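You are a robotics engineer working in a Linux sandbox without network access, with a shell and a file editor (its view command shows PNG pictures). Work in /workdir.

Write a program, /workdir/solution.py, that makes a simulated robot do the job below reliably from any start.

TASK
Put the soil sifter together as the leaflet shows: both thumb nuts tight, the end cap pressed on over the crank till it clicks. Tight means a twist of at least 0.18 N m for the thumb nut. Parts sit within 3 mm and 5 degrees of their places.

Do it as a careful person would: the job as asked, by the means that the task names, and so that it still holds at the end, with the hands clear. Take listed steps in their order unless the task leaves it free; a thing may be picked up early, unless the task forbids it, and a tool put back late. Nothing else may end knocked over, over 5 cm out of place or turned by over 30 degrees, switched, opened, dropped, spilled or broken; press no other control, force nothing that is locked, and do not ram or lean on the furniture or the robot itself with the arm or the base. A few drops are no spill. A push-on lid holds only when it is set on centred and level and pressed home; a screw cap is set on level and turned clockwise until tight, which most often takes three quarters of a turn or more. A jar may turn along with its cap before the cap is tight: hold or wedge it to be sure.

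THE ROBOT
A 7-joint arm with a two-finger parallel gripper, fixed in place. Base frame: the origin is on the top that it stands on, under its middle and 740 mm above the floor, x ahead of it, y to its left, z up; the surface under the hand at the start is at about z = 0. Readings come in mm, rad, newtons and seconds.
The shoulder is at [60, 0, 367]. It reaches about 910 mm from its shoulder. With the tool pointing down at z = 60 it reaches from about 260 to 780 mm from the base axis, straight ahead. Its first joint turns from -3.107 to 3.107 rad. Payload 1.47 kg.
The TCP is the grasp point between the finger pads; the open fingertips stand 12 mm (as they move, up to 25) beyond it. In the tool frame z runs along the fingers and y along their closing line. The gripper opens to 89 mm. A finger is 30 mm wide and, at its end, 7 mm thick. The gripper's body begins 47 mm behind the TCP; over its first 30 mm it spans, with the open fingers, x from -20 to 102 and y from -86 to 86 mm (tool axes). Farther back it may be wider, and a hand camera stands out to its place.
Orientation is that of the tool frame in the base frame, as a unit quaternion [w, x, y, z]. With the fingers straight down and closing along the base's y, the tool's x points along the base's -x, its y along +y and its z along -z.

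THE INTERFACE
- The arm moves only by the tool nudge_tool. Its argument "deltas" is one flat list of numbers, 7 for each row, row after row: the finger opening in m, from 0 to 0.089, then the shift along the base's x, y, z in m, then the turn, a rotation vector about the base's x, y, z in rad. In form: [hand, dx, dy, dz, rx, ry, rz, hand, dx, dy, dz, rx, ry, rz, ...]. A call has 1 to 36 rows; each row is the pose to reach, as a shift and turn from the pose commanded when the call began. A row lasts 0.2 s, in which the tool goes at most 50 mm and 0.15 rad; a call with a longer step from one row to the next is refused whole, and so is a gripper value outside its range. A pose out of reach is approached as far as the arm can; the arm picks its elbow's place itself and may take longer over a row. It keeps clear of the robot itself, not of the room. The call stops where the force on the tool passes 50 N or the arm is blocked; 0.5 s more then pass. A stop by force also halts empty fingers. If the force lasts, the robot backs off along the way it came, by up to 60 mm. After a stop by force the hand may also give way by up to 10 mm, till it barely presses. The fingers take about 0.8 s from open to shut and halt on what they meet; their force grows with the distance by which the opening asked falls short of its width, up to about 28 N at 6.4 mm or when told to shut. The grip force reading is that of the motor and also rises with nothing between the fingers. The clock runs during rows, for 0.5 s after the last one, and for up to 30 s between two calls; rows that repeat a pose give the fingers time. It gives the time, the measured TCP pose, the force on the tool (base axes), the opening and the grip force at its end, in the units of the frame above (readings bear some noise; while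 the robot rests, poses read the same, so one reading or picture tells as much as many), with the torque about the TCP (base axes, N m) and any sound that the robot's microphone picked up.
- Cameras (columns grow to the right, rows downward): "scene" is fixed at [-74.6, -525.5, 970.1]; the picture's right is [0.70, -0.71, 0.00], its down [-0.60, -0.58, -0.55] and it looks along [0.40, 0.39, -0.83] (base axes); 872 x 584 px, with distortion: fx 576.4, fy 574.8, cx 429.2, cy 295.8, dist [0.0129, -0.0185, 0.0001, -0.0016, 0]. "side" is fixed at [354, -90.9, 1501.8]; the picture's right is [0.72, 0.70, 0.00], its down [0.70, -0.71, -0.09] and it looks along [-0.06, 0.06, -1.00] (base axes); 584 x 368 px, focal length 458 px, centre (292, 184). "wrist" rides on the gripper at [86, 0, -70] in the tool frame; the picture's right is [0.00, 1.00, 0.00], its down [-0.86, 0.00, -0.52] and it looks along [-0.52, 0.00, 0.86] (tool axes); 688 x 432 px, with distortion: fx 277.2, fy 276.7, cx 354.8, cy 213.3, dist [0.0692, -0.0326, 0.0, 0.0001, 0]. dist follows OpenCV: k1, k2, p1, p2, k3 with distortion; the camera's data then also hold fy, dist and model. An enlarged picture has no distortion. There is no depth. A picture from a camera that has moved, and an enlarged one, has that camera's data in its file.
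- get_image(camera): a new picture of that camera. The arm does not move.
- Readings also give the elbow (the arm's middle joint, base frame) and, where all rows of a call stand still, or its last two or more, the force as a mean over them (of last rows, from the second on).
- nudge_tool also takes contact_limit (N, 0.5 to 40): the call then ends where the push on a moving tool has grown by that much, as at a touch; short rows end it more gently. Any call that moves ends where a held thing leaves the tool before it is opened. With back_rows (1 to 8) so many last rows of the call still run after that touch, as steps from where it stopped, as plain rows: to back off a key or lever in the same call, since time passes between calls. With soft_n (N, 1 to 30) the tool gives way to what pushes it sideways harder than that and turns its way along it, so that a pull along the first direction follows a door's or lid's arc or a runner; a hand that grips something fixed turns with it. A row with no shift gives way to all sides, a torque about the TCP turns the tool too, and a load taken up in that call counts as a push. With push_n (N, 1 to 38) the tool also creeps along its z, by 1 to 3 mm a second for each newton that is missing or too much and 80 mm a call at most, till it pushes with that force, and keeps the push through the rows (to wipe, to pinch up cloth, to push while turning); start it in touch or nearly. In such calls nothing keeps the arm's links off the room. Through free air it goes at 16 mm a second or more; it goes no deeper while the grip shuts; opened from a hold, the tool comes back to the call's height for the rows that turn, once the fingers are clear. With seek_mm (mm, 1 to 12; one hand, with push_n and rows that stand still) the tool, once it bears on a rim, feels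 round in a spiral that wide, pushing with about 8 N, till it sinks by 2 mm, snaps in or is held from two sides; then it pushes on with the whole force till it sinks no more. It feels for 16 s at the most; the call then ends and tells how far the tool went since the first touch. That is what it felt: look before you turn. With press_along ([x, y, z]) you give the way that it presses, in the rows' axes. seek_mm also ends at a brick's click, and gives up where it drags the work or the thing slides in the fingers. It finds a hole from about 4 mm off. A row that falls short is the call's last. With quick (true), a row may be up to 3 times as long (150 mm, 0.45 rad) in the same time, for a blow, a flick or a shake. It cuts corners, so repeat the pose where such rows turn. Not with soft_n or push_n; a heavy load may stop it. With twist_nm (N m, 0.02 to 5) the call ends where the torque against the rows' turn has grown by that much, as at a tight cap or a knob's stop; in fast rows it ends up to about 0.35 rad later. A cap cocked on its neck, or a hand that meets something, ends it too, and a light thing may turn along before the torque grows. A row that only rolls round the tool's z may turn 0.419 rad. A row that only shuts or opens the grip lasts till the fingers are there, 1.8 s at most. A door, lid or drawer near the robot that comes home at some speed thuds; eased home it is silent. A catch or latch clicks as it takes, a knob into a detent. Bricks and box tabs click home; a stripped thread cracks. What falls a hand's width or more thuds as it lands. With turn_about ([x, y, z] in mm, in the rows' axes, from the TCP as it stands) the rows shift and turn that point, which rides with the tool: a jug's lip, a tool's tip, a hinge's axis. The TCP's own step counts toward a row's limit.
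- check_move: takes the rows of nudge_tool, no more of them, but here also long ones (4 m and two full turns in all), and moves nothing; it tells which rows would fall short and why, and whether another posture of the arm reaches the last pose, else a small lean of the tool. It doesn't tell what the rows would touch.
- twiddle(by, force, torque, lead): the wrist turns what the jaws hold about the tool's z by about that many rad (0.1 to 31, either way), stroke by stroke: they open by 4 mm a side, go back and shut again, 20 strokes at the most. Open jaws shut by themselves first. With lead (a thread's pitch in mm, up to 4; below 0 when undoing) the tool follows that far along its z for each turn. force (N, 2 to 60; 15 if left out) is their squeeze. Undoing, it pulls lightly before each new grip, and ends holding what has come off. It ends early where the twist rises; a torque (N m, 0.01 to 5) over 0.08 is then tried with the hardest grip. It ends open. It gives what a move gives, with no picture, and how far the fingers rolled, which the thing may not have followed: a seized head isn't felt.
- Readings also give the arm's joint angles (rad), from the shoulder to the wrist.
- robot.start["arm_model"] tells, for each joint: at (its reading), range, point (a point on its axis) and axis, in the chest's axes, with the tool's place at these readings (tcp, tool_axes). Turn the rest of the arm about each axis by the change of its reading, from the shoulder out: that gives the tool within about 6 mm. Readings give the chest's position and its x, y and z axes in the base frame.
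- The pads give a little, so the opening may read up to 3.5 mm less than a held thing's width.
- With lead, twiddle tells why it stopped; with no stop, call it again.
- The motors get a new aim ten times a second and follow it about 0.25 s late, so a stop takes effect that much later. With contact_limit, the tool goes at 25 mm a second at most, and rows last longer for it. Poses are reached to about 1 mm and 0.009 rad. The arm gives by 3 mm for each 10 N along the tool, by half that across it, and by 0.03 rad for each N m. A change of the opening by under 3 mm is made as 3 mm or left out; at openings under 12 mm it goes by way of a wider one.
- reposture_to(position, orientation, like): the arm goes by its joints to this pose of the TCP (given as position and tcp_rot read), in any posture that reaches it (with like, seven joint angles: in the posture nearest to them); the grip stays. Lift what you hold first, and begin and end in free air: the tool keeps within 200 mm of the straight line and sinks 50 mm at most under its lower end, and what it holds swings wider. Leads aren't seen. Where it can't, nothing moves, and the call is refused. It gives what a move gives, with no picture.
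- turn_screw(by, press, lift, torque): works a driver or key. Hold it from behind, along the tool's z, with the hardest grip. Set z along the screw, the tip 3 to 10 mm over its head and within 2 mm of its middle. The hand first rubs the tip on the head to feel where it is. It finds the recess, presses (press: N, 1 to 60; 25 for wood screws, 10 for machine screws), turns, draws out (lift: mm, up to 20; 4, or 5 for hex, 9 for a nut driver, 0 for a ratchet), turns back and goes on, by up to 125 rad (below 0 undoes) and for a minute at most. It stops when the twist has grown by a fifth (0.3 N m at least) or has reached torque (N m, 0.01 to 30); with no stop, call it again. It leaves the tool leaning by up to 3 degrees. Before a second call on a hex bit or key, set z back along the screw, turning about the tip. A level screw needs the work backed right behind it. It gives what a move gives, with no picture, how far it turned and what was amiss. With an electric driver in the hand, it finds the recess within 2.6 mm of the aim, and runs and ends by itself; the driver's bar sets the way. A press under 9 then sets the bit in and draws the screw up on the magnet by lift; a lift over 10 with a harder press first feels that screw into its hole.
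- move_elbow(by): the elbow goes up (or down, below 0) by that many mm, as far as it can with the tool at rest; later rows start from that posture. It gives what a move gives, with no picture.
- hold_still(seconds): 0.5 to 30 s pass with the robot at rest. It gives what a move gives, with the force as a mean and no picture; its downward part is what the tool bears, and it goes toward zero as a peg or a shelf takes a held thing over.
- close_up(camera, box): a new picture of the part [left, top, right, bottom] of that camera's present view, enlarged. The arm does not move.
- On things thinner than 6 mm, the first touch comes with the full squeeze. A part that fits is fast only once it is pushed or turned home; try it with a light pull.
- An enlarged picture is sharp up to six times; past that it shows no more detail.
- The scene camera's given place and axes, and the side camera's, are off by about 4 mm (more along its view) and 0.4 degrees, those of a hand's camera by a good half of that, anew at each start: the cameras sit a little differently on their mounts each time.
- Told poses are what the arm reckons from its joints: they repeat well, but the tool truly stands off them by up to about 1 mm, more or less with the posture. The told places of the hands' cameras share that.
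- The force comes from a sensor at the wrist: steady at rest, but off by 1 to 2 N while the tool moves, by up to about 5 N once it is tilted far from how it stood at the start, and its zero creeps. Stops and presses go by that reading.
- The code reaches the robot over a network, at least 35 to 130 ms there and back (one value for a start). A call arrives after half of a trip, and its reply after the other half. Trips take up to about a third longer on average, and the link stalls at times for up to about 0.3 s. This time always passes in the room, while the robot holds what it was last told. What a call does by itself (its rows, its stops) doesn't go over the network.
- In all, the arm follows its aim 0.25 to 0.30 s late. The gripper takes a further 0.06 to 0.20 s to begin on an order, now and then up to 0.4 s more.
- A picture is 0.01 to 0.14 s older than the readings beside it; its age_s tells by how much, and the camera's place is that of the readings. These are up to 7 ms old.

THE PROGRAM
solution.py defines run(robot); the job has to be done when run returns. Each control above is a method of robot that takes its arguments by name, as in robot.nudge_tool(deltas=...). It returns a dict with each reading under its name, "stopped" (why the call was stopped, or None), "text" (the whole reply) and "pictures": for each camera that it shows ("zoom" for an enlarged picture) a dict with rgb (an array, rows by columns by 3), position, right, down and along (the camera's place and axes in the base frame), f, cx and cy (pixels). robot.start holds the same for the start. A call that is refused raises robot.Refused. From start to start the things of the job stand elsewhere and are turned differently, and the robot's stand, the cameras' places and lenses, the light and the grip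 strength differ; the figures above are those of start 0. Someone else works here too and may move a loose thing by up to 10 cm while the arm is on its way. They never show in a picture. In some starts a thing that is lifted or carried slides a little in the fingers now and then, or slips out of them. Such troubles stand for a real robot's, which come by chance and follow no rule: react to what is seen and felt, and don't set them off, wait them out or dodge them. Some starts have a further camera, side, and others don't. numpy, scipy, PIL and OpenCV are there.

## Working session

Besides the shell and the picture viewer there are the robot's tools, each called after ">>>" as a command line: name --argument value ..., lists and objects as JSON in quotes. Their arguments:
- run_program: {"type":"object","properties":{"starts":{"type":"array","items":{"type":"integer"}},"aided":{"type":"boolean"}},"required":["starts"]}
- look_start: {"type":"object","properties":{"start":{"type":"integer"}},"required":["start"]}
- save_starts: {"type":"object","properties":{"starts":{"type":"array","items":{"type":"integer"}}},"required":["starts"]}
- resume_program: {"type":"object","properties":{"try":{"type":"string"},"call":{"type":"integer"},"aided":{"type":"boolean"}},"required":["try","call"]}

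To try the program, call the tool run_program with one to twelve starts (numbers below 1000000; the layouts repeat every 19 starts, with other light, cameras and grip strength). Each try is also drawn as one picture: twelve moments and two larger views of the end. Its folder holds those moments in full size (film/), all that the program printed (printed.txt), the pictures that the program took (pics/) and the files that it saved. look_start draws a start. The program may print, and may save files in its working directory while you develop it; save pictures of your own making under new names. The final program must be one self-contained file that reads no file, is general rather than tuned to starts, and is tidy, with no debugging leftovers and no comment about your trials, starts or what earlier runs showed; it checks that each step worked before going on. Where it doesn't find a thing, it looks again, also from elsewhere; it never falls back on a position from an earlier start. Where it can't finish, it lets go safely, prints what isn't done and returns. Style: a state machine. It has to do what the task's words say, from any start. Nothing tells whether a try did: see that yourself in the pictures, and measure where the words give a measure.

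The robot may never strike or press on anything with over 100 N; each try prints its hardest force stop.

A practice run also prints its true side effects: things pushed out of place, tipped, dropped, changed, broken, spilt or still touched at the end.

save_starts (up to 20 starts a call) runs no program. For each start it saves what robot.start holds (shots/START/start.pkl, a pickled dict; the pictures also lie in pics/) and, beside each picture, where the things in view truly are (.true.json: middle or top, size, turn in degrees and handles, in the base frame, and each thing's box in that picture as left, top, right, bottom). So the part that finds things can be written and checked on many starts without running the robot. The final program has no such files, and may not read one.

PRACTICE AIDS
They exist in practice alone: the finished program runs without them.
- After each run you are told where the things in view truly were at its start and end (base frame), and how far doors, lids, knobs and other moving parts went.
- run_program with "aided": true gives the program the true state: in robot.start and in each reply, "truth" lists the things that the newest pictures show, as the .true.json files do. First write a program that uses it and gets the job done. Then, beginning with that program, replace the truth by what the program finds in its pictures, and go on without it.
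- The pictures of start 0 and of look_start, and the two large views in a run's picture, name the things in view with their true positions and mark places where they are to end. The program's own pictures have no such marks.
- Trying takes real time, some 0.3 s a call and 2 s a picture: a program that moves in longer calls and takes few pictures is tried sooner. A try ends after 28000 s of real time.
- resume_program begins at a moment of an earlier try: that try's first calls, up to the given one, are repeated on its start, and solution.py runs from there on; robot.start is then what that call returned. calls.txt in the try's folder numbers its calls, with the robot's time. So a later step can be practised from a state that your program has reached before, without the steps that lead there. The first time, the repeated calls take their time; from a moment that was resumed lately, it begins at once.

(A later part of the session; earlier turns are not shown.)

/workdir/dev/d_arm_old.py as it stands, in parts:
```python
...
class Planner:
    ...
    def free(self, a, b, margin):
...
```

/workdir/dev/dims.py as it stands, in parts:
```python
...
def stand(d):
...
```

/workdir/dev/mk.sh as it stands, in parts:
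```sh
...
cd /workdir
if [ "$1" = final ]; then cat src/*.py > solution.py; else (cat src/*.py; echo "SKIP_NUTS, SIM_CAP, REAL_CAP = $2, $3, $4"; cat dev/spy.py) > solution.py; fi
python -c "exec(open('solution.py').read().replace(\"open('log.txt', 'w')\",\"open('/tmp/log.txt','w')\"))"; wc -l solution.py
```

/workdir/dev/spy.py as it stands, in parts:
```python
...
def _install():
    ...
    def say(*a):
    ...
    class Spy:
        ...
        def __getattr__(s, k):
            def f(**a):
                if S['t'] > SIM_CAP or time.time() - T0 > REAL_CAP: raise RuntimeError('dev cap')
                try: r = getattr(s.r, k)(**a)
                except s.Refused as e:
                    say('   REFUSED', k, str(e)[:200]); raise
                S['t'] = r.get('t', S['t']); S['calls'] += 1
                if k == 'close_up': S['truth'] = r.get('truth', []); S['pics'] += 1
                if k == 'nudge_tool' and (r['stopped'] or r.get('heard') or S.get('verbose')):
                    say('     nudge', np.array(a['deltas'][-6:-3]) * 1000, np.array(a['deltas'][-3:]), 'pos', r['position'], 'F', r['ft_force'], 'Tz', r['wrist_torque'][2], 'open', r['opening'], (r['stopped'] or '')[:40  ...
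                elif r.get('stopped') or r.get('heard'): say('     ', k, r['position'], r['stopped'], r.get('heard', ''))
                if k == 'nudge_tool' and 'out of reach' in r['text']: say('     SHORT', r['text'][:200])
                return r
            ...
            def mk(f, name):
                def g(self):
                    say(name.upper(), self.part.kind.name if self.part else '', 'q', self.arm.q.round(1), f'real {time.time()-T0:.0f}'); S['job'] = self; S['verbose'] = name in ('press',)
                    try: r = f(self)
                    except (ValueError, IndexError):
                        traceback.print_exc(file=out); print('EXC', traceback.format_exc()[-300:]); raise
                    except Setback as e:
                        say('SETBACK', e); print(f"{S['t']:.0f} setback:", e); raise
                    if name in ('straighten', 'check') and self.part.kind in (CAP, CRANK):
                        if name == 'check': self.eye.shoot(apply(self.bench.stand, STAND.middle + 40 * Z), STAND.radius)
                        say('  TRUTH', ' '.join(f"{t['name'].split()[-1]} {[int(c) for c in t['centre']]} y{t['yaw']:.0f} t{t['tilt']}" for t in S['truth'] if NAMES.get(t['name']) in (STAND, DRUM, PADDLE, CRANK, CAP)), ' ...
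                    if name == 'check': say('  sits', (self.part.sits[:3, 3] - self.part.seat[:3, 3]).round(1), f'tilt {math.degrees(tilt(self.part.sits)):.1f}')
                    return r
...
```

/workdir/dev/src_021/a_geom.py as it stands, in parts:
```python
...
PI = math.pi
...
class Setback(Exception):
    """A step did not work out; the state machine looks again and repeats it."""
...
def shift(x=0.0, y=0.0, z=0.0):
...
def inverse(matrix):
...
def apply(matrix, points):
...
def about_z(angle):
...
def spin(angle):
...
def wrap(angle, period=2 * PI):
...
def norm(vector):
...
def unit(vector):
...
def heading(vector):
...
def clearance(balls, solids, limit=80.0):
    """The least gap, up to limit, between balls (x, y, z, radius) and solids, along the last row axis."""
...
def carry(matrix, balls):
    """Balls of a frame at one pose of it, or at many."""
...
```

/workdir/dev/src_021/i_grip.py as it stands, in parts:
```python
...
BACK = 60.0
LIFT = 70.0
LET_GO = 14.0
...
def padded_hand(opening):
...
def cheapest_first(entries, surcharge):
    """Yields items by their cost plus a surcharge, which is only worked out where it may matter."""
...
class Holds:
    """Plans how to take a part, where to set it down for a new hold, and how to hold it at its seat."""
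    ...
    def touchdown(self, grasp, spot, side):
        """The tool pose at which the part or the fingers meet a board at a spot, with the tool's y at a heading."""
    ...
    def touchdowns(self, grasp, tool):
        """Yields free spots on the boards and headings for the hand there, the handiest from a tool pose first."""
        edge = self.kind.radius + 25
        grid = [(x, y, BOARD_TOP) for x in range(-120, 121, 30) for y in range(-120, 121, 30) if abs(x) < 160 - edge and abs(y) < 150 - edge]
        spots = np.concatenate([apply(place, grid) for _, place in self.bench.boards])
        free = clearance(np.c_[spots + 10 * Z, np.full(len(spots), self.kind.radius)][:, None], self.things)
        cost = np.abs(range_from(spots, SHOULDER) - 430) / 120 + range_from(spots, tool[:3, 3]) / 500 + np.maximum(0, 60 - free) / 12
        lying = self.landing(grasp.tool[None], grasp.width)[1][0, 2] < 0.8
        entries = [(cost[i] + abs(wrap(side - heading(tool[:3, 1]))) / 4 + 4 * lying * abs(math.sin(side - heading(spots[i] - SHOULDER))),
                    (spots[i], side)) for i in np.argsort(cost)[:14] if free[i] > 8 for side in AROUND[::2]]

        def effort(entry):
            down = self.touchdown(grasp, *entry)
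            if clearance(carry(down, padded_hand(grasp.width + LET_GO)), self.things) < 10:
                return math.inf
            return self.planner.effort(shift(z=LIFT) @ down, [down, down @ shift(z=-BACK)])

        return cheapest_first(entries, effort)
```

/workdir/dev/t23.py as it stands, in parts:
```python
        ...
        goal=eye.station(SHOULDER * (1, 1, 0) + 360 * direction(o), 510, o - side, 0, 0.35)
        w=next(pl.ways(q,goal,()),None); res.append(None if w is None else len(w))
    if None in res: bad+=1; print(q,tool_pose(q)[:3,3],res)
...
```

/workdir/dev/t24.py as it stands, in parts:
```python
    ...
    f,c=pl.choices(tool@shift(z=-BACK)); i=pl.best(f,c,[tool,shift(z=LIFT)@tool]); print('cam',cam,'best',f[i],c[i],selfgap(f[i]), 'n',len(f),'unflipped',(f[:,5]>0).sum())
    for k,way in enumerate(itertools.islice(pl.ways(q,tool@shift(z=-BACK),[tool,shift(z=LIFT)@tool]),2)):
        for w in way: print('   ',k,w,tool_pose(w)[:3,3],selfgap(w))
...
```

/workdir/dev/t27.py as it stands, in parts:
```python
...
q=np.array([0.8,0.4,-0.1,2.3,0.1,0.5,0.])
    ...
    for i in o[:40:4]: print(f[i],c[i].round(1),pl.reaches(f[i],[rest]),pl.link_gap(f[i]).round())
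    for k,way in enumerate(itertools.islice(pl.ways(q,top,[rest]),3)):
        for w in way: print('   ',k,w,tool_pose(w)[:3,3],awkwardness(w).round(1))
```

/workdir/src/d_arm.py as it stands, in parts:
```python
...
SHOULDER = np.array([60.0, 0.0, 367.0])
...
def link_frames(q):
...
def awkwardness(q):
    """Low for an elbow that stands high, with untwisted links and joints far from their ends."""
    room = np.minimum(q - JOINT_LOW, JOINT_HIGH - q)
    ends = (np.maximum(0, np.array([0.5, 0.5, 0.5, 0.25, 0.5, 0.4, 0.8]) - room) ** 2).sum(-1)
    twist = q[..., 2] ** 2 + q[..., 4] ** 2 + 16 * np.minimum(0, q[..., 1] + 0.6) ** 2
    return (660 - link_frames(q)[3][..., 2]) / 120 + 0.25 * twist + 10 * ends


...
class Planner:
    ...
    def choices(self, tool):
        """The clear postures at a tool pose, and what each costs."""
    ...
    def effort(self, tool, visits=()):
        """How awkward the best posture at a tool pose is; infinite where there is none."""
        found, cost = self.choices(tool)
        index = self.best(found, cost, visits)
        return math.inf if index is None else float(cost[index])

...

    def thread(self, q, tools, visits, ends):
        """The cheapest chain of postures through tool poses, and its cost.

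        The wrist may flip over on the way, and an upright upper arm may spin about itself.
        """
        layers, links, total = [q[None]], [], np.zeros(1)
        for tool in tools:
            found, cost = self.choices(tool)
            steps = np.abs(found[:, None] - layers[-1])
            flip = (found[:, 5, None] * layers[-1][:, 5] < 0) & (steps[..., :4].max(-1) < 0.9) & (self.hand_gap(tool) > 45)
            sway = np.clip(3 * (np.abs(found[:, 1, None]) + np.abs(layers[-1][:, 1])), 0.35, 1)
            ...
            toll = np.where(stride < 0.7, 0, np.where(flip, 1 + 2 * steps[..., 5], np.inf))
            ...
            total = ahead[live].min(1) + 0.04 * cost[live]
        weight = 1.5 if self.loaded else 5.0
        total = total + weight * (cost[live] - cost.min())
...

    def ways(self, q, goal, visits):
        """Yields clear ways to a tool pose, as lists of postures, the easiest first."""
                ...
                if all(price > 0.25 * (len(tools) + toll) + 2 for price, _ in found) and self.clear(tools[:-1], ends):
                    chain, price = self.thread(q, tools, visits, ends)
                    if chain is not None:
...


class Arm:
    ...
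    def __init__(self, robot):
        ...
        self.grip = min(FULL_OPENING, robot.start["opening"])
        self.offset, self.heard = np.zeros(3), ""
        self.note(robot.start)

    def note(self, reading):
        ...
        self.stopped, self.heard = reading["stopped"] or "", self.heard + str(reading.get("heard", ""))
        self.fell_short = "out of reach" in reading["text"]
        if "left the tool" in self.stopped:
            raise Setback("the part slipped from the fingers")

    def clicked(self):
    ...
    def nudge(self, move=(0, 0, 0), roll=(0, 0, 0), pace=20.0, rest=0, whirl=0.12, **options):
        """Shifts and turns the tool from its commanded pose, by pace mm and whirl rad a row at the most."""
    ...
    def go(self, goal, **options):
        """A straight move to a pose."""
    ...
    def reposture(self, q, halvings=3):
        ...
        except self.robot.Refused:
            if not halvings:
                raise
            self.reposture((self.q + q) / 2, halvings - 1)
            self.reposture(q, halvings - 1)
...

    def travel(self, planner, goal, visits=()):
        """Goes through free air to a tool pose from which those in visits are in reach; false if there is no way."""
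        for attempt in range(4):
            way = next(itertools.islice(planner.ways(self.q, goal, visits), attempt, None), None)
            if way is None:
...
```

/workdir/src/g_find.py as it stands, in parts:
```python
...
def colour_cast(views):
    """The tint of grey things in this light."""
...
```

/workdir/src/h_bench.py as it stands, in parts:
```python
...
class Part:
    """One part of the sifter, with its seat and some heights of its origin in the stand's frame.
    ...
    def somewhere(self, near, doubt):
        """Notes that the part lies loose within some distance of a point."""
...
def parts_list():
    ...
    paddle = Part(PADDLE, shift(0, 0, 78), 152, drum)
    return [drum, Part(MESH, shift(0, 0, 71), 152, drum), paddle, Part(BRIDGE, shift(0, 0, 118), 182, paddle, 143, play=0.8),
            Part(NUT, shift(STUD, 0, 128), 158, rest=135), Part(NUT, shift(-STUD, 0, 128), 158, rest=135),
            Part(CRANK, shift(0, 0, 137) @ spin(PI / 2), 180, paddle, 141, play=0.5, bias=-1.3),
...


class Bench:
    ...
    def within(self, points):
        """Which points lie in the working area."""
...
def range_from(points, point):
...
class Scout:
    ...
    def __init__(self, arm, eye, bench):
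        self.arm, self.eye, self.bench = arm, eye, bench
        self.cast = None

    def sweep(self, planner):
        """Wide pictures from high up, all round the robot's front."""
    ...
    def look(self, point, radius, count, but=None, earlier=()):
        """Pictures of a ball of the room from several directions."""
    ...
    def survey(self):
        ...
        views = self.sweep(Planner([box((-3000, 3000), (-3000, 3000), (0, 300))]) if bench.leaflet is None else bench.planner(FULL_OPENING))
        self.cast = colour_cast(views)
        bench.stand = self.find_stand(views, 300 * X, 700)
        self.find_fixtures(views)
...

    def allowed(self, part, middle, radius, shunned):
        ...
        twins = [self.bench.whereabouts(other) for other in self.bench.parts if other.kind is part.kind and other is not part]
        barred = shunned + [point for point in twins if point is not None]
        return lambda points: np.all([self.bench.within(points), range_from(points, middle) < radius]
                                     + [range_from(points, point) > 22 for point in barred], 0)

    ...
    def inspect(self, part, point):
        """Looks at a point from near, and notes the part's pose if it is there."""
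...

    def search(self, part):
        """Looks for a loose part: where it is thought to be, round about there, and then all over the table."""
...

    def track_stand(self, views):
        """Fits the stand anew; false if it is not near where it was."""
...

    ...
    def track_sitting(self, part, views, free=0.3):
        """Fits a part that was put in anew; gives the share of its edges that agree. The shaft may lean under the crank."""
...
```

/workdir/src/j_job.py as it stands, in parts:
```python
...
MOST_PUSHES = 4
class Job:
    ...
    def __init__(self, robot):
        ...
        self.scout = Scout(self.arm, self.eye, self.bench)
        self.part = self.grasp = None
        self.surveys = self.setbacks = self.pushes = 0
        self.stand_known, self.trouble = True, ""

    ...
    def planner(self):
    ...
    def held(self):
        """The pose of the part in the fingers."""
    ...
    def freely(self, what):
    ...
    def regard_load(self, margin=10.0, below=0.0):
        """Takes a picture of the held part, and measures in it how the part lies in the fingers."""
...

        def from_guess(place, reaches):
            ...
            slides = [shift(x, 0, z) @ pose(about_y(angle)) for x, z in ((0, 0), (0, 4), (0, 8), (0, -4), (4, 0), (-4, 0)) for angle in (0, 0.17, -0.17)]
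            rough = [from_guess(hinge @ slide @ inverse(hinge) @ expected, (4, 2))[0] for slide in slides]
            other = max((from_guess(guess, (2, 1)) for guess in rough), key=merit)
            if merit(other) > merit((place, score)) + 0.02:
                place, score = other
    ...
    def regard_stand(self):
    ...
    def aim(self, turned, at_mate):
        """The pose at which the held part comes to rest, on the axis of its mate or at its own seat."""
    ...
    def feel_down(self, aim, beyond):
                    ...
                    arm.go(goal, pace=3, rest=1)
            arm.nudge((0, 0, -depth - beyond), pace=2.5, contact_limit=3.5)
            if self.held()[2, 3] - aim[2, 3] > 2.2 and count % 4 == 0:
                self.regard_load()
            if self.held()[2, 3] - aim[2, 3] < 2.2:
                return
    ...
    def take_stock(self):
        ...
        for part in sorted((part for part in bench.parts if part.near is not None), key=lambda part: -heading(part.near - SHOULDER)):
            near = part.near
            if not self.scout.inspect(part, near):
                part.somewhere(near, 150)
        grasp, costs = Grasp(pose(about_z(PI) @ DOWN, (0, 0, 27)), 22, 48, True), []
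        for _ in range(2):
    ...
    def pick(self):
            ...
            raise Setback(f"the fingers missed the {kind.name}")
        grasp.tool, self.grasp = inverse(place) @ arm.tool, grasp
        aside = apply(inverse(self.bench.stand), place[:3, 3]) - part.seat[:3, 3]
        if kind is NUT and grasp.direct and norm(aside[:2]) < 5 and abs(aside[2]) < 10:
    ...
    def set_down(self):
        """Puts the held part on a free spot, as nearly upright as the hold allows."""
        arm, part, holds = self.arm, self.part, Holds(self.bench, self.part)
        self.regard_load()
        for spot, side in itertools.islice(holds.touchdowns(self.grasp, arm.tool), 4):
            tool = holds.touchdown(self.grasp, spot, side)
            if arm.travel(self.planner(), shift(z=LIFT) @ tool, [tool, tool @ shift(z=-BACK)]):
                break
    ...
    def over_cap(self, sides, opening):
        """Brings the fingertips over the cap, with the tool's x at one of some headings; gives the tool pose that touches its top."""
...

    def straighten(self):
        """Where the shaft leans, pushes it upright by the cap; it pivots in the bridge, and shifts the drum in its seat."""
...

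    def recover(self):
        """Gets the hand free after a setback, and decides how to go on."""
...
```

```bash
cd /workdir && grep -v "regrip\|fit stand\|^[a-z]\|REFUSED\|travel True" runs/025_start71/log.txt | awk '/PICK crank/{p=1} p' | head -32 | cut -c1-170; cat dev/mont.py | head -20; cat src/g_find.py
```

```text
[1276.5 #680] PICK crank q [-0.4 -0.2 -0.   2.7 -0.   0.6  0.7] real 2198
[1276.5 #680]   grasp direct False w 21 open 47.0 lean 8 cam [ 0.95 -0.27 -0.15] at [313. -95.  46.] slide [0. 0. 0.] 20.8s
[1306.7 #684]   fit crank v129 score 0.63 moved [ 0.7 -0.   0. ] at [294.4 -89.1  30.4] yaw -15.3 tilt 8.6 | err [-0.6  0.9  0.4] true yaw -15.0 tilt 8
[1317.3 #690] SET_DOWN crank q [-1.1 -0.1  0.8  2.8  0.1  0.5 -0.1] real 2239
[1318.4 #692]   held v130 score 0.75/0.75 slid [-0.1  0.1  0.6] [-0.  -0.3  0.8] at [294.5 -88.9  99.9] yaw -16.1 tilt 8.9 | err [-0.5  1.1 -0.1] true yaw -16.0 tilt 8
[1323.3 #693]       reposture_to [341.9, -87.0, 221.6] the held thing left the tool; the commanded pose is now the measured one 
[1323.3 #693] SETBACK the part slipped from the fingers
[1323.3 #693] RECOVER crank q [-0.6 -0.4  0.3  2.7  0.1  0.9 -0.1] real 2247
[1324.6 #694] REVIEW crank q [-0.6 -0.3  0.3  2.7  0.1  0.9 -0.1] real 2248
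[1332.0 #701] FIND crank q [ 0.3 -0.1  0.1  2.2  0.   1.  -0.1] real 2253
[1340.5 #708]   guess crank half 229 contrast 0.75 at [ 261. -190.   13.] 12.3s
[1360.1 #714]   guess crank half 107 contrast 0.73 at [ 318. -204.   13.] 2.7s
[1360.1 #714]   locate crank v133 score 0.60 1.2s at [ 306.2 -171.2   19.1] yaw -103.7 tilt 88.9 | err [-0.8  1.8 -0.9] true yaw -103.0 tilt 90
[1367.3 #717]   guess crank half 107 contrast 0.75 at [ 317. -204.   13.] 3.0s
[1367.3 #717]   locate crank v136 score 0.63 1.8s at [ 306.1 -171.2   19.2] yaw -103.8 tilt 90.0 | err [-0.9  1.8 -0.8] true yaw -103.0 tilt 90
[1367.3 #717] PICK crank q [-0.8  0.2  0.1  2.5 -0.   0.5 -0.1] real 2292
[1367.3 #717]   grasp direct False w 21 open 47.0 lean 20 cam [-0.91  0.23 -0.34] at [ 278. -195.   38.] slide [0. 0. 0.] 2.5s
[1380.3 #721]   fit crank v137 score 0.72 moved [-0.8 -0.1 -0.4] at [ 305.3 -171.4   19. ] yaw -103.7 tilt 89.8 | err [-1.7  1.6 -1. ] true yaw -103.0 tilt 90
[1390.4 #727] SET_DOWN crank q [-0.8 -0.   0.2  2.9  1.8  0.1  1. ] real 2308
[1391.5 #729]   held v138 score 0.72/0.74 slid [-0.3 -0.2  0.1] [-0.6  0.   0.3] at [ 305.5 -171.3   89.3] yaw -103.8 tilt 89.7 | err [-1.5  1.7 -0.7] true yaw -103.0 til
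[1403.3 #735]   held v139 score 0.72/0.73 slid [-0.2  0.   0.2] [ 0.1 -0.1 -0.3] at [ 320.3 -223.3  101.4] yaw -90.3 tilt 12.1 | err [-0.7  0.7  0.4] true yaw -90.0 tilt 
[1409.7 #738]      nudge [ -0.17  -0.18 -12.19] [-0. -0.  0.] pos [333.6, -256.8, 53.6] F [1.1, 0.3, -0.7] Tz 0.03 open 20.8 stopped in row 9: the force on the tool  
[1414.1 #742] FIND crank q [ 0.1  1.3 -0.8  1.4  0.2  1.7  2.3] real 2331
[1425.3 #751]   guess crank half 107 contrast 0.69 at [ 342. -266.   30.] 2.9s
[1425.3 #751]   locate crank v141 score 0.69 1.3s at [ 321.  -222.7   29.6] yaw -97.5 tilt 8.6 | err [-1.   2.3 -0.4] true yaw -97.0 tilt 8
[1425.3 #751] PICK crank q [-0.8  0.1  0.   2.5 -0.   0.6  0.3] real 2342
[1425.3 #751]   grasp direct True w 22 open 48.0 lean 9 cam [0.13 0.98 0.15] at [ 325. -196.   37.] slide [0. 0. 0.] 0.1s
[1436.2 #755]   fit crank v142 score 0.70 moved [0.3 0.1 0.1] at [ 321.3 -222.6   29.7] yaw -97.5 tilt 8.7 | err [-0.7  2.4 -0.3] true yaw -97.0 tilt 8
[1446.2 #761] INSERT crank q [-1.2  0.1  0.5  2.7  0.2  0.4 -2.3] real 2355
[1451.5 #764]   held v143 score 0.67/0.68 slid [0.1 0.4 0.3] [0.2 0.6 1.2] at [292.3  86.9 238.5] yaw 163.4 tilt 0.8 | err [ 0.3 -0.1 -1.5] true yaw 164.0 tilt 1
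[1453.0 #766]   fit paddle v145 score 0.67 moved [ 0.2 -2.3  0. ] at [322.8  78.  120.1] yaw -105.2 tilt 0.7 | err [-1.2 -1.  -0.9] true yaw -105.0 tilt 0
[1456.5 #769]   held v146 score 0.68/0.70 slid [-0.1  0.1  0.1] [-0.1  0.1  0.2] at [295.8  85.6 202.9] yaw 164.4 tilt 0.4 | err [-0.2  0.6 -2.1] true yaw 165.0 tilt 1
import sys,cv2,numpy as np
def mont(files,out,cols,scale=1.0):
    ims=[cv2.imread(f) if isinstance(f,str) else f for f in files]
    h=max(i.shape[0] for i in ims); w=max(i.shape[1] for i in ims)
    rows=(len(ims)+cols-1)//cols
    M=np.zeros((rows*h,cols*w,3),np.uint8)
    for k,i in enumerate(ims):
        y,x=(k//cols)*h,(k%cols)*w
        M[y:y+i.shape[0],x:x+i.shape[1]]=i
        if isinstance(files[k],str): cv2.putText(M,files[k].split('/')[-1][:-4],(x+4,y+16),0,0.55,(0,255,255),1,cv2.LINE_AA)
    if scale!=1: M=cv2.resize(M,None,fx=scale,fy=scale,interpolation=cv2.INTER_AREA)
    cv2.imwrite(out,M)
if __name__=='__main__':
    mont(sys.argv[4:],sys.argv[1],int(sys.argv[2]),float(sys.argv[3]))


# ---------------------------------------------------------------- finding things

def tints(rgb, blur):
    """Per pixel: the logarithms of red to green, of blue to green, and of the brightness."""
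    logs = np.log(cv2.GaussianBlur(rgb.astype(np.float32), (0, 0), blur) + 6)
    return np.stack([logs[..., 0] - logs[..., 1], logs[..., 2] - logs[..., 1], logs.mean(-1)], -1)


def colour_cast(views):
    """The tint of grey things in this light."""
    samples = np.concatenate([tints(view.rgb, 1.0)[::4, ::4].reshape(-1, 3) for view in views])
    samples, cast = samples[samples[:, 2] > np.percentile(samples[:, 2], 35), :2], np.zeros(2)
    for radius in (0.3, 0.2, 0.12, 0.08):
        cast = np.median(samples[np.linalg.norm(samples - cast, axis=1) < radius], 0)
    return np.r_[cast, 0].astype(np.float32)


def ramp(value, zero, one):
    return np.clip((value - zero) / (one - zero), 0, 1)


def grown(mask, cells):
    return cv2.dilate(mask, cv2.getStructuringElement(cv2.MORPH_ELLIPSE, (2 * round(cells) + 1,) * 2))


def likeness(colour, tint, cell):
    """How much each cell of a chart looks like a colour, from 0 to 1."""
    red, blue, light = np.moveaxis(tint, -1, 0)
    if colour == "green":
        return ramp(red, -0.05, -0.12) * ramp(blue, 0.15, 0.05)
    if colour == "blue":
        return ramp(blue, 0.12, 0.3)
    if colour == "red":
        return ramp(red + 0.45 * blue, 0.25, 0.45)
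    if colour == "yellow":
        return ramp(blue + red, -0.25, -0.45) * ramp(red, 0.0, 0.1)
    if colour == "wood":
        return ramp(red, 0.05, 0.11) * ramp(blue, -0.08, -0.17) * ramp(blue, -0.6, -0.45)
    if colour == "brown":
        near_red = grown(likeness("red", tint, cell), 5 / cell)
        return ramp(red + 0.45 * blue, 0.07, 0.115) * ramp(red, 0.17, 0.23) * ramp(blue, -0.1, -0.2) * (1 - near_red)
    grey = ramp(np.hypot(red, 0.7 * blue), 0.18, 0.09)
    if colour == "steel":
        slope = np.hypot(*np.gradient(light)) / cell
        return grey * slope / (slope + 0.02)
    square = np.ones((round(50 / cell),) * 2, np.uint8)
    return grey * ramp(cv2.morphologyEx(light, cv2.MORPH_CLOSE, square) - light, 0.15, 0.5)


class Chart:
    """What some views show of a colour, laid onto a square of a level plane."""

    def __init__(self, views, cast, colour, middle, half, screen):
        self.cell = float(np.clip(half / 150, 1.0, 2.5))
        ticks = np.arange(-half, half, self.cell)
        self.points = middle + ticks[:, None, None] * Y + ticks[None, :, None] * X
        self.sum, self.count = np.zeros((2, len(ticks), len(ticks)), np.float32)
        for view in views:
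            pixels = view.project(self.points).astype(np.float32)
            free = (~view.silhouette(view.hand + screen)).astype(np.float32)
            seen = cv2.remap(free, pixels, None, cv2.INTER_NEAREST) * (view.local(self.points)[..., 2] > 20)
            if seen.any():
                tint = tints(view.rgb, max(0.6, 0.4 * self.cell / view.grain(self.points[seen > 0].mean(0)))) - cast
                tint = cv2.remap(tint, pixels, None, cv2.INTER_LINEAR, borderMode=cv2.BORDER_REPLICATE)
                self.sum += seen * likeness(colour, tint, self.cell)
                self.count += seen

    def contrast(self, mark):
        """For each cell: how much more of the colour lies under a mark set there than round it."""
        half = int((np.abs(mark.faces[..., :2]).max() + 14) / self.cell)
        inside = np.zeros((2 * half + 1,) * 2, np.uint8)
        for corners in ((mark.faces[..., :2] / self.cell + half) * 8).astype(np.int32):
            cv2.fillConvexPoly(inside, corners, 1, cv2.LINE_8, 3)

        def mean(mask):
            weights = mask.astype(np.float32) / mask.sum()
            total, count = (cv2.filter2D(a, -1, weights, borderType=cv2.BORDER_CONSTANT) for a in (self.sum, self.count))
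            return total / (count + 0.3)

        return mean(inside) - mean(grown(inside, 12 / self.cell) - grown(inside, 4 / self.cell))


def attitudes(kind, up):
    """The distinct ways in which a kind may be turned while the given direction of it points up."""
    span = 2 * PI / (kind.folds or 24) if abs(up[2]) > 0.999 else 2 * PI
    step = PI / 18 if kind.radius > 100 else PI / 12 if kind.radius > 30 else PI / 6
    return [pose(about_z(angle) @ swing(up, Z)) for angle in np.arange(0, span - 1e-6, step)]


def guesses(kind, views, cast, middle, half, screen, allowed, grounds):
    """For each attitude of a kind: how much its colour stands out at best, and its pose there."""
    found = []
    spot = (kind.mark.faces.min((0, 1)) + kind.mark.faces.max((0, 1))) / 2
    for up in kind.rests:
        height = spot @ up - (kind.corners @ up).min()
        charts = [Chart(views, cast, kind.colour, np.r_[middle[:2], ground + height], half, screen) for ground in grounds]
        open_cells = allowed(charts[0].points)
        for turned in attitudes(kind, up):
            turned = turned @ shift(*-spot)
            contrast = np.where(open_cells, [chart.contrast(kind.mark.moved(turned)) for chart in charts], -1)
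            level, *cell = np.unravel_index(contrast.argmax(), contrast.shape)
            found.append((float(contrast.max()), shift(*charts[level].points[tuple(cell)]) @ turned))
    return sorted(found, key=lambda guess: -guess[0])


def locate(kind, views, tries, others=None):
    """Fits a kind from several first guesses; gives the best pose and the share of its edges that agree."""
    def best(places, reaches, most, count):
        fits = [fit(kind.shape, place, views, reaches, (12, 12, 12, 0.25, 0.25, 0.5), others, most) for place in places]
        return sorted(fits, key=lambda result: -result[1])[:count]

    reach = min(9.0, 3 + kind.radius / 8)
    rough = [place for place, _ in best(tries, (reach, reach / 2), 120, 8)]
    if kind.folds > 3:
        rough += [place @ spin(PI / kind.folds) for place in rough]
    place, score = best(rough, (reach / 2, 2, 1.2), 350, 1)[0]
    for _ in range(3):
        shaken = [shift(*(sign * reach / 2 * axis)) @ place for axis in (X, Y, Z) for sign in (-1, 1)]
        shaken += [place @ spin(sign * 2 / kind.radius) for sign in (-1, 1)]
        other, better = best(shaken, (reach / 2, 2, 1.2), 350, 1)[0]
        if better < score + 0.02:
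            break
        place, score = other, better
    return place, score
```

View /workdir/runs/025_start81/v103.jpg

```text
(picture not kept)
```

```bash
cd /workdir && grep -v "regrip\|fit stand\|^[a-z]\|REFUSED\|travel True" runs/025_start71/log.txt | awk '/crank q/{p=1} p' | head -22 | cut -c1-170; grep -n "crank" runs/025_start71/log.txt | head -6 | cut -c1-170
```

```text
[ 888.4 #505] FIND crank q [ 2.   1.4 -2.1  2.8  1.1  1.6  0.7] real 1829
[ 904.5 #514]   guess crank half 229 contrast 0.58 at [220. 684.  20.] 6.3s
[ 920.1 #520]   guess crank half 107 contrast 0.59 at [278. 703.  21.] 2.8s
[ 920.1 #520]   locate crank v88 score 0.26 1.4s at [213.6 712.    2.6] yaw -15.9 tilt 158.4 | err [-81.4 802.  -27.4] true yaw -15.0 tilt 8
[ 927.6 #523]   guess crank half 107 contrast 0.61 at [275. 687.  21.] 3.0s
[ 927.6 #523]   locate crank v91 score 0.27 2.1s at [215.5 709.9  13. ] yaw -7.4 tilt 20.5 | err [-79.5 799.9 -17. ] true yaw -15.0 tilt 8
[ 927.6 #523]   guess crank half 229 contrast 0.58 at [220. 684.  20.] 6.2s
[ 948.7 #529]   guess crank half 107 contrast 0.64 at [266. 721.  11.] 2.8s
[ 948.7 #529]   locate crank v93 score 0.21 1.2s at [213.1 711.3  19.7] yaw -11.3 tilt 16.9 | err [-81.9 801.3 -10.3] true yaw -15.0 tilt 8
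[ 955.7 #532]   guess crank half 107 contrast 0.45 at [266. 721.  11.] 3.0s
[ 955.7 #532]   locate crank v96 score 0.20 1.8s at [221.2 726.7  21.1] yaw -47.4 tilt 15.7 | err [-73.8 816.7  -8.9] true yaw -15.0 tilt 8
[ 997.3 #558]   guess crank half 759 contrast 0.59 at [224. 676.  18.] 5.8s
[1016.5 #567]   guess crank half 107 contrast 0.51 at [267. 721.  11.] 3.0s
[1016.5 #567]   locate crank v98 score 0.21 1.3s at [213.2 701.6   6.9] yaw 4.1 tilt 153.0 | err [-81.8 791.6 -23.1] true yaw -15.0 tilt 8
[1033.8 #575]   guess crank half 107 contrast 0.56 at [267. 721.  11.] 3.1s
[1033.8 #575]   locate crank v101 score 0.21 1.8s at [225.9 730.1  10.2] yaw -59.2 tilt 3.0 | err [-69.1 820.1 -19.8] true yaw -15.0 tilt 8
[1033.8 #575]   guess crank half 759 contrast 0.59 at [224. 676.  18.] 6.0s
[1064.1 #587]   guess crank half 107 contrast 0.33 at [238. 676.  20.] 3.1s
[1064.1 #587]   locate crank v103 score 0.21 1.4s at [218.4 723.6  14.2] yaw -55.3 tilt 102.1 | err [-76.6 813.6 -15.8] true yaw -15.0 tilt 8
[1074.7 #590]   guess crank half 107 contrast 0.43 at [267. 721.  11.] 3.2s
[1074.7 #590]   locate crank v106 score 0.18 2.0s at [223.6 725.7  15.8] yaw -42.8 tilt 13.9 | err [-71.4 815.7 -14.2] true yaw -15.0 tilt 8
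[1074.7 #590]   guess crank half 759 contrast 0.59 at [224. 676.  18.] 6.3s
13:[  27.2 #20]   guess crank half 759 contrast 0.59 at [254. 718.  18.] 6.2s
20:[  88.0 #39]   guess crank half 107 contrast 0.58 at [262. 727.  20.] 3.3s
21:[  88.0 #39]   locate crank v5 score 0.24 1.7s at [209.5 710.5   5.6] yaw -16.9 tilt 148.8 | err [-85.5 800.5 -24.4] true yaw -15.0 tilt 8
22:[  96.5 #42]   guess crank half 107 contrast 0.40 at [262. 727.  20.] 3.5s
23:[  96.5 #42]   locate crank v8 score 0.20 2.3s at [221.9 728.8  15.2] yaw -54.0 tilt 12.6 | err [-73.1 818.8 -14.8] true yaw -15.0 tilt 8
227:[ 888.4 #505] FIND crank q [ 2.   1.4 -2.1  2.8  1.1  1.6  0.7] real 1829
```

```bash
cd /workdir && cp -r src dev/src_025 && python - <<'E'
import re
def sub(f,a,b,n=1):
    s=open('src/'+f).read(); assert s.count(a)>=1,(f,a); assert n==0 or s.count(a)==n,(f,a,s.count(a)); open('src/'+f,'w').write(s.replace(a,b))
# planner
sub('d_arm.py','''    """Low for an elbow that stands high, with untwisted links and joints far from their ends."""
    room =''','''    """Low for a high elbow, untwisted links, joints far from their ends, and a wrist far from the shoulder's housing."""
    _, _, wrist, elbow_at, wrist_at = link_frames(q)
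    housing = SHOULDER + about_z(q[..., 0]) @ (-20, 60, 10)
    near = np.min([np.linalg.norm(wrist_at + wrist @ at - housing, axis=-1) for at in ((0, 0, 0), (-76, 0, 0), (-76, 0, 127))], 0)
    room =''')
sub('d_arm.py','return (660 - link_frames(q)[3][..., 2]) / 120 + 0.25 * twist + 10 * ends','return (660 - elbow_at[..., 2]) / 120 + 0.25 * twist + 10 * ends + np.maximum(0, 195 - near) / 10')
sub('d_arm.py','''    def thread(self, q, tools, visits, ends):
        """The cheapest chain of postures through tool poses, and its cost.
''','''    def thread(self, q, tools, visits, ends, shunned):
        """The cheapest chain of postures through tool poses, and its cost; those like the shunned ones cost more.
''')
sub('d_arm.py','''            found, cost = self.choices(tool)
            steps =''','''            found, cost = self.choices(tool)
            cost = cost + 8 * (np.abs(found[:, None] - shunned)[..., :6].max(-1) < 0.45).any(-1)
            steps =''')
sub('d_arm.py','weight = 1.5 if self.loaded else 5.0','weight = 2.5 if self.loaded else 5.0')
sub('d_arm.py','def ways(self, q, goal, visits):','def ways(self, q, goal, visits, shunned):')
sub('d_arm.py','self.thread(q, tools, visits, ends)','self.thread(q, tools, visits, ends, shunned)')
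sub('d_arm.py','self.offset, self.heard = np.zeros(3), ""','self.offset, self.heard, self.shunned = np.zeros(3), "", np.zeros((0, 7))')
sub('d_arm.py','''        self.fell_short = "out of reach" in reading["text"]
''','''        self.fell_short = "out of reach" in reading["text"]
        if self.fell_short:
            self.shunned = np.vstack([self.shunned, self.q])
''')
sub('d_arm.py','''            if not halvings:
                raise''','''            if not halvings:
                self.shunned = np.vstack([self.shunned, q])
                raise''')
sub('d_arm.py','planner.ways(self.q, goal, visits), attempt, None)','planner.ways(self.q, goal, visits, self.shunned), attempt // 2, None)')
sub('d_arm.py','for attempt in range(4):','for attempt in range(5):')
# job
sub('j_job.py','''            arm.nudge((0, 0, -depth - beyond), pace=2.5, contact_limit=3.5)
''','''            arm.nudge((0, 0, -depth - beyond), pace=2.5, contact_limit=3.5)
            if arm.fell_short and self.held()[2, 3] - aim[2, 3] > 2.2:
                break
''')
sub('j_job.py','''            rough = [from_guess(hinge @ slide @ inverse(hinge) @ expected, (4, 2))[0] for slide in slides]
''','''            rough = [from_guess(hinge @ slide @ inverse(hinge) @ expected, (4, 2))[0] for slide in slides]
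            rough += [place @ spin(angle) for angle in (-PI / 18, PI / 18) if kind is NUT]
''')
sub('j_job.py','''        self.part = self.grasp = None
''','''        self.part = self.grasp = self.origin = None
''')
sub('j_job.py','''        grasp.tool, self.grasp = inverse(place) @ arm.tool, grasp
''','''        grasp.tool, self.grasp, self.origin = inverse(place) @ arm.tool, grasp, shift(*slide) @ place
''')
sub('j_job.py','''        """Puts the held part on a free spot, as nearly upright as the hold allows."""
        arm, part, holds = self.arm, self.part, Holds(self.bench, self.part)
        self.regard_load()
        for spot, side in itertools.islice(holds.touchdowns(self.grasp, arm.tool), 4):
            tool = holds.touchdown(self.grasp, spot, side)
            if arm.travel''','''        """Puts the held part on a free spot, as nearly upright as the hold allows, or else back where it lay."""
        arm, part = self.arm, self.part
        self.regard_load()
        places = itertools.islice(Holds(self.bench, part).touchdowns(self.grasp, arm.tool), 5)
        for place in itertools.chain(places, [lambda grasp: self.origin @ grasp.tool]):
            tool = place(self.grasp)
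            if arm.travel''')
sub('j_job.py','''        tool = holds.touchdown(self.grasp, spot, side)
''','''        tool = place(self.grasp)
''')
sub('i_grip.py','''        """Yields free spots on the boards and headings for the hand there, the handiest from a tool pose first."""
        edge = self.kind.radius + 25
''','''        """Yields unlike ways to put the part on a free spot, the handiest from a tool pose first, as functions of the hold."""
        edge = min(self.kind.radius + 25, 80)
''')
sub('i_grip.py','''        def effort(entry):
            down = self.touchdown(grasp, *entry)
            if clearance(carry(down, padded_hand(grasp.width + LET_GO)), self.things) < 10:
                return math.inf
            return self.planner.effort(shift(z=LIFT) @ down, [down, down @ shift(z=-BACK)])

        return cheapest_first(entries, effort)''','''        given = []

        def fresh(spot, side):
            return all(range_from(spot, other) > 100 or abs(wrap(side - other_side)) > 0.7 for other, other_side in given)

        def effort(entry):
            down = self.touchdown(grasp, *entry)
            if not fresh(*entry) or clearance(carry(down, padded_hand(grasp.width + LET_GO)), self.things) < 10:
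                return math.inf
            return self.planner.effort(shift(z=LIFT) @ down, [down, down @ shift(z=-BACK)])

        for spot, side in cheapest_first(entries, effort):
            if fresh(spot, side):
                given.append((spot, side))
                yield functools.partial(self.touchdown, spot=spot, side=side)''')
sub('i_grip.py','''if free[i] > 8 for side in AROUND[::2]]

        given = []''','''if free[i] > 8 for side in AROUND[::2]]
        given = []''')
# search
sub('h_bench.py','''        barred = shunned + [point for point in twins if point is not None]
        return lambda points: np.all([self.bench.within(points), range_from(points, middle) < radius]
                                     + [range_from(points, point) > 22 for point in barred], 0)''','''        barred = [(point, 22) for point in twins if point is not None]
        barred += [(point, part.kind.radius / 2 + 20 + radius / 12) for point in shunned]
        return lambda points: np.all([self.bench.within(points), range_from(points, middle) < radius]
                                     + [range_from(points, point) > apart for point, apart in barred], 0)''')
s=open('src/h_bench.py').read()
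a=s.index('    def search(self, part):'); b=s.index('    def track_stand(')
s=s[:a]+'''    def try_spots(self, part, views, middle, radius, count, shunned):
        """Inspects the likeliest points for a part in some pictures, until it is found."""
        for _ in range(count):
            point = self.spot(part, views, middle, radius, shunned)
            if point is None:
                break
            if self.inspect(part, point):
                return True
            shunned = shunned + [point]
        return False

    def confirm(self, part):
        """Inspects a part where the survey showed it, or else at the next likeliest points."""
        near = part.near
        if not self.inspect(part, near) and not self.try_spots(part, self.overview, self.bench.stand[:3, 3], 700, 2, [near]):
            part.somewhere(near, 150)

    def search(self, part):
        """Looks for a loose part: where it is thought to be, round about there, and then all over the table."""
        near, middle = part.near, apply(self.bench.stand, STAND.middle)
        if near is not None:
            if part.doubt < 30 and self.inspect(part, near):
                return
            if self.try_spots(part, self.look(near, 150, 2, part), near, 170, 2, []):
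                return
        if not self.try_spots(part, self.sweep(self.bench.planner(self.arm.opening)), middle, 700, 3 + part.setbacks, []):
            part.somewhere(middle if near is None else None, 150)
            raise Setback(f"the {part.kind.name} is not to be seen")

'''+s[b:]
open('src/h_bench.py','w').write(s)
sub('h_bench.py','        self.cast = None\n','        self.cast = self.overview = None\n')
sub('h_bench.py','        self.cast = colour_cast(views)\n','        self.cast, self.overview = colour_cast(views), views\n')
sub('j_job.py','''            near = part.near
            if not self.scout.inspect(part, near):
                part.somewhere(near, 150)
''','''            self.scout.confirm(part)
''')
sub('h_bench.py','''paddle, 143, play=0.8),
            Part(NUT, shift(STUD, 0, 128), 158, rest=135), Part(NUT, shift(-STUD, 0, 128), 158, rest=135),''','''paddle, 143, play=0.8, bias=-0.4),
            Part(NUT, shift(-STUD, 0, 128), 158, rest=135), Part(NUT, shift(STUD, 0, 128), 158, rest=135),''')
s=open('src/j_job.py').read()
a=s.index('    def straighten(self):'); b=s.index('    def recover(')
s=s[:a]+'''    def drum_shift(self):
        """How far the drum should move for the shaft to stand upright in the middle; None if it does."""
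        drum = self.bench.part(DRUM)
        self.scout.track_sitting(drum, [self.regard_stand()])
        low, high = drum.sits[:3, 3] * (1, 1, 0), self.part.sits[:3, 3] * (1, 1, 0)
        lean = min((high[1] - low[1] + 1.2) / 2.2, 2.3 - low[1])
        if lean > 0.85:
            return lean * Y
        return 0.45 * high if norm(high) > 2.3 else -low / 2 if norm(low) > 2.5 else None

    def straighten(self):
        """Where the shaft leans, pushes it upright by the cap; it pivots in the bridge, and shifts the drum in its seat."""
        arm, wanted = self.arm, self.drum_shift()
        if wanted is None or self.pushes == MOST_PUSHES:
            return self.finish
        self.pushes += 1
        way = -self.bench.stand[:3, :3] @ unit(wanted)
        tool = self.over_cap(heading(way) + np.array([PI / 2, -PI / 2]), 34)
        arm.go(shift(z=-10) @ tool, pace=8, contact_limit=4, rest=2)
        self.freely("reaching for the cap")
        zero, begin, slack = arm.force, arm.tool[:3, 3], 0.0
        arm.nudge(5 * way, pace=3)
        for _ in range(24):
            arm.nudge(0.6 * way, rest=2)
            advance, push = (arm.tool[:3, 3] - begin) @ way, (zero - arm.force) @ way
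            slack = advance if push < 1.2 else slack
            if push > 8 or advance - slack - 0.2 * push > 1.3 * norm(wanted):
                break
        arm.nudge(-0.6 * advance * way, pace=2)
        arm.nudge((0, 0, 70))
        return self.check

'''+s[b:]
open('src/j_job.py','w').write(s)
s=open('dev/spy.py').read()
s=s.replace("S['verbose'] = name in ('press',)","S['verbose'] = name in ('straighten',)")
s=s.replace("say('     SHORT', r['text'][:200])","say('     SHORT', r['position'], r['joint angles'])")
s=s.replace("say('   REFUSED', k, str(e)[:200]); raise","say('   REFUSED', k, str(e)[:30], np.round(a.get('like', 0), 2)); raise")
s=s.replace("'F', r['ft_force']","'F', r.get('mean force', r['ft_force'])")
s=s.replace("(STAND, DRUM, PADDLE, CRANK, CAP)), 'drum'","(STAND, DRUM, PADDLE, BRIDGE, CRANK, CAP)), 'drum'")
open('dev/spy.py','w').write(s)
E
sed -i 's/pl.ways(q,top,\[rest\])/pl.ways(q,top,[rest],np.zeros((0,7)))/' dev/t27.py; python dev/t27.py | grep -v "^\[" ; sed -i 's/pl.ways(q,goal,())/pl.ways(q,goal,(),np.zeros((0,7)))/' dev/t23.py; python dev/t23.py; sed -i 's/shift(z=LIFT)@tool\]),2)/shift(z=LIFT)@tool],np.zeros((0,7))),1)/' dev/t24.py; python dev/t24.py | head -14
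```

```text
2.3248836811281777 2.1133970928221086
    0 [ 0.57 -0.76 -0.83  2.83 -0.66  1.   -1.57] [322.28 -58.76 218.32] 0.8
    0 [ 0.47 -0.95 -0.87  2.89 -0.77  1.12 -1.77] [291.53 -82.54 218.32] 1.6
    0 [ 0.61 -1.28 -1.04  2.89 -0.99  1.42 -1.72] [275.5  -92.   218.32] 3.9
    0 [ 0.61 -1.28 -1.04  2.89 -0.99  1.42 -1.72] [275.5  -92.   218.32] 3.9
    1 [ 0.55 -0.77 -0.82  2.85 -0.66  1.   -1.57] [318.52 -57.92 218.32] 0.9
    1 [ 0.47 -0.95 -0.87  2.9  -0.77  1.12 -1.77] [290.27 -82.09 218.32] 1.6
    1 [ 0.61 -1.28 -1.04  2.89 -0.99  1.42 -1.72] [275.5  -92.   218.32] 3.9
    1 [ 0.61 -1.28 -1.04  2.89 -0.99  1.42 -1.72] [275.5  -92.   218.32] 3.9
    2 [ 0.54 -0.78 -0.81  2.85 -0.66  1.01 -1.57] [316.26 -57.41 218.32] 0.9
    2 [ 0.46 -0.95 -0.87  2.9  -0.77  1.12 -1.77] [289.51 -81.82 218.32] 1.6
    2 [ 0.61 -1.28 -1.04  2.89 -0.99  1.42 -1.72] [275.5  -92.   218.32] 3.9
    2 [ 0.61 -1.28 -1.04  2.89 -0.99  1.42 -1.72] [275.5  -92.   218.32] 3.9
    0 [ 0.54 -0.74 -0.81  2.84 -0.64  0.98 -1.57] [322.28 -58.76 218.32] 0.8
    0 [ 0.51 -0.98 -0.91  2.89 -0.8   1.15 -1.72] [291.53 -82.54 218.32] 1.8
    0 [ 0.58 -1.24 -1.02  2.9  -0.96  1.38 -1.72] [275.5  -92.   218.32] 3.6
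    0 [ 0.58 -1.24 -1.02  2.9  -0.96  1.38 -1.72] [275.5  -92.   218.32] 3.6
    1 [ 0.53 -0.75 -0.79  2.85 -0.64  0.99 -1.57] [318.52 -57.92 218.32] 0.8
    1 [ 0.5  -0.98 -0.9   2.89 -0.8   1.15 -1.72] [290.27 -82.09 218.32] 1.8
    1 [ 0.58 -1.24 -1.02  2.9  -0.96  1.38 -1.72] [275.5  -92.   218.32] 3.6
    1 [ 0.58 -1.24 -1.02  2.9  -0.96  1.38 -1.72] [275.5  -92.   218.32] 3.6
    2 [ 0.59 -0.81 -0.85  2.85 -0.7   1.03 -1.51] [316.26 -57.41 218.32] 1.0
    2 [ 0.5  -0.99 -0.9   2.9  -0.8   1.16 -1.72] [289.51 -81.82 218.32] 1.8
    2 [ 0.58 -1.24 -1.02  2.9  -0.96  1.38 -1.72] [275.5  -92.   218.32] 3.6
    2 [ 0.58 -1.24 -1.02  2.9  -0.96  1.38 -1.72] [275.5  -92.   218.32] 3.6
bad 0
cam (-0.87, 0.5) best [ 1.56  0.27 -1.55  2.84 -2.39 -0.4  -0.18] 2.537369391559987 [147.  98. 109. 175. 178.] n 105 unflipped 0
cam (1, 0) best [ 1.56  0.27 -1.55  2.84 -2.39 -0.4   2.44] 2.8752187568199994 [153.  98. 115. 175. 178.] n 92 unflipped 0
    0 [-0.95  0.26 -0.36  2.14 -1.49 -0.25  0.6 ] [ 337.53 -517.9   281.21] [364. 104. 418. 340. 421.]
    0 [ 0.23  0.56 -1.21  2.03 -2.66 -0.79  0.23] [ 326.58 -297.1   216.25] [279.  80. 297. 287. 376.]
    0 [ 1.99  0.79 -2.17  2.79 -2.38 -1.02  2.34] [231.    48.   216.25] [121.  67. 115. 178. 181.]
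    0 [ 1.56  0.27 -1.55  2.84 -2.39 -0.4   2.44] [231.  48. 109.] [153.  98. 115. 175. 178.]
cam (-0.26, -0.97) best [ 1.6   0.4  -1.65  2.89 -2.15 -0.49 -2.28] 2.4469214233837286 [153.  92. 119. 175. 178.] n 103 unflipped 0
    0 [ 0.36 -0.28 -0.86  2.67 -1.08  0.21  1.04] [ 465.2  -160.84  251.34] [304. 118. 304. 269. 278.]
    0 [ 1.55  0.26 -1.54  2.83 -2.42 -0.39 -1.98] [231.  48. 109.] [153.  95. 119. 175. 178.]
[-1.4 -0.6  0.8  2.8 -2.5 -0.9 -0.2] [231.91 -26.26 214.75] [116.  74.  99. 170. 171.]
[-1.5 -0.7  0.9  2.8 -2.5 -0.9 -0.3] [223.75 -46.11 210.53] [109.  73.  85. 170. 171.]
[-1.3 -0.8  0.7  2.7 -2.7 -1.2  1.9] [197.73 -21.53 282.98] [ 87.  57.  87. 176. 185.]
[-0.6 -0.5  0.3  2.6 -3.  -1.   0.3] [232.82 -34.55 288.14] [ 83.  68.  83. 195. 203.]
[-1.  -0.5  0.6  2.7 -2.8 -0.8  1.7] [246.86 -44.57 234.91] [127.  79. 127. 184. 185.]
```

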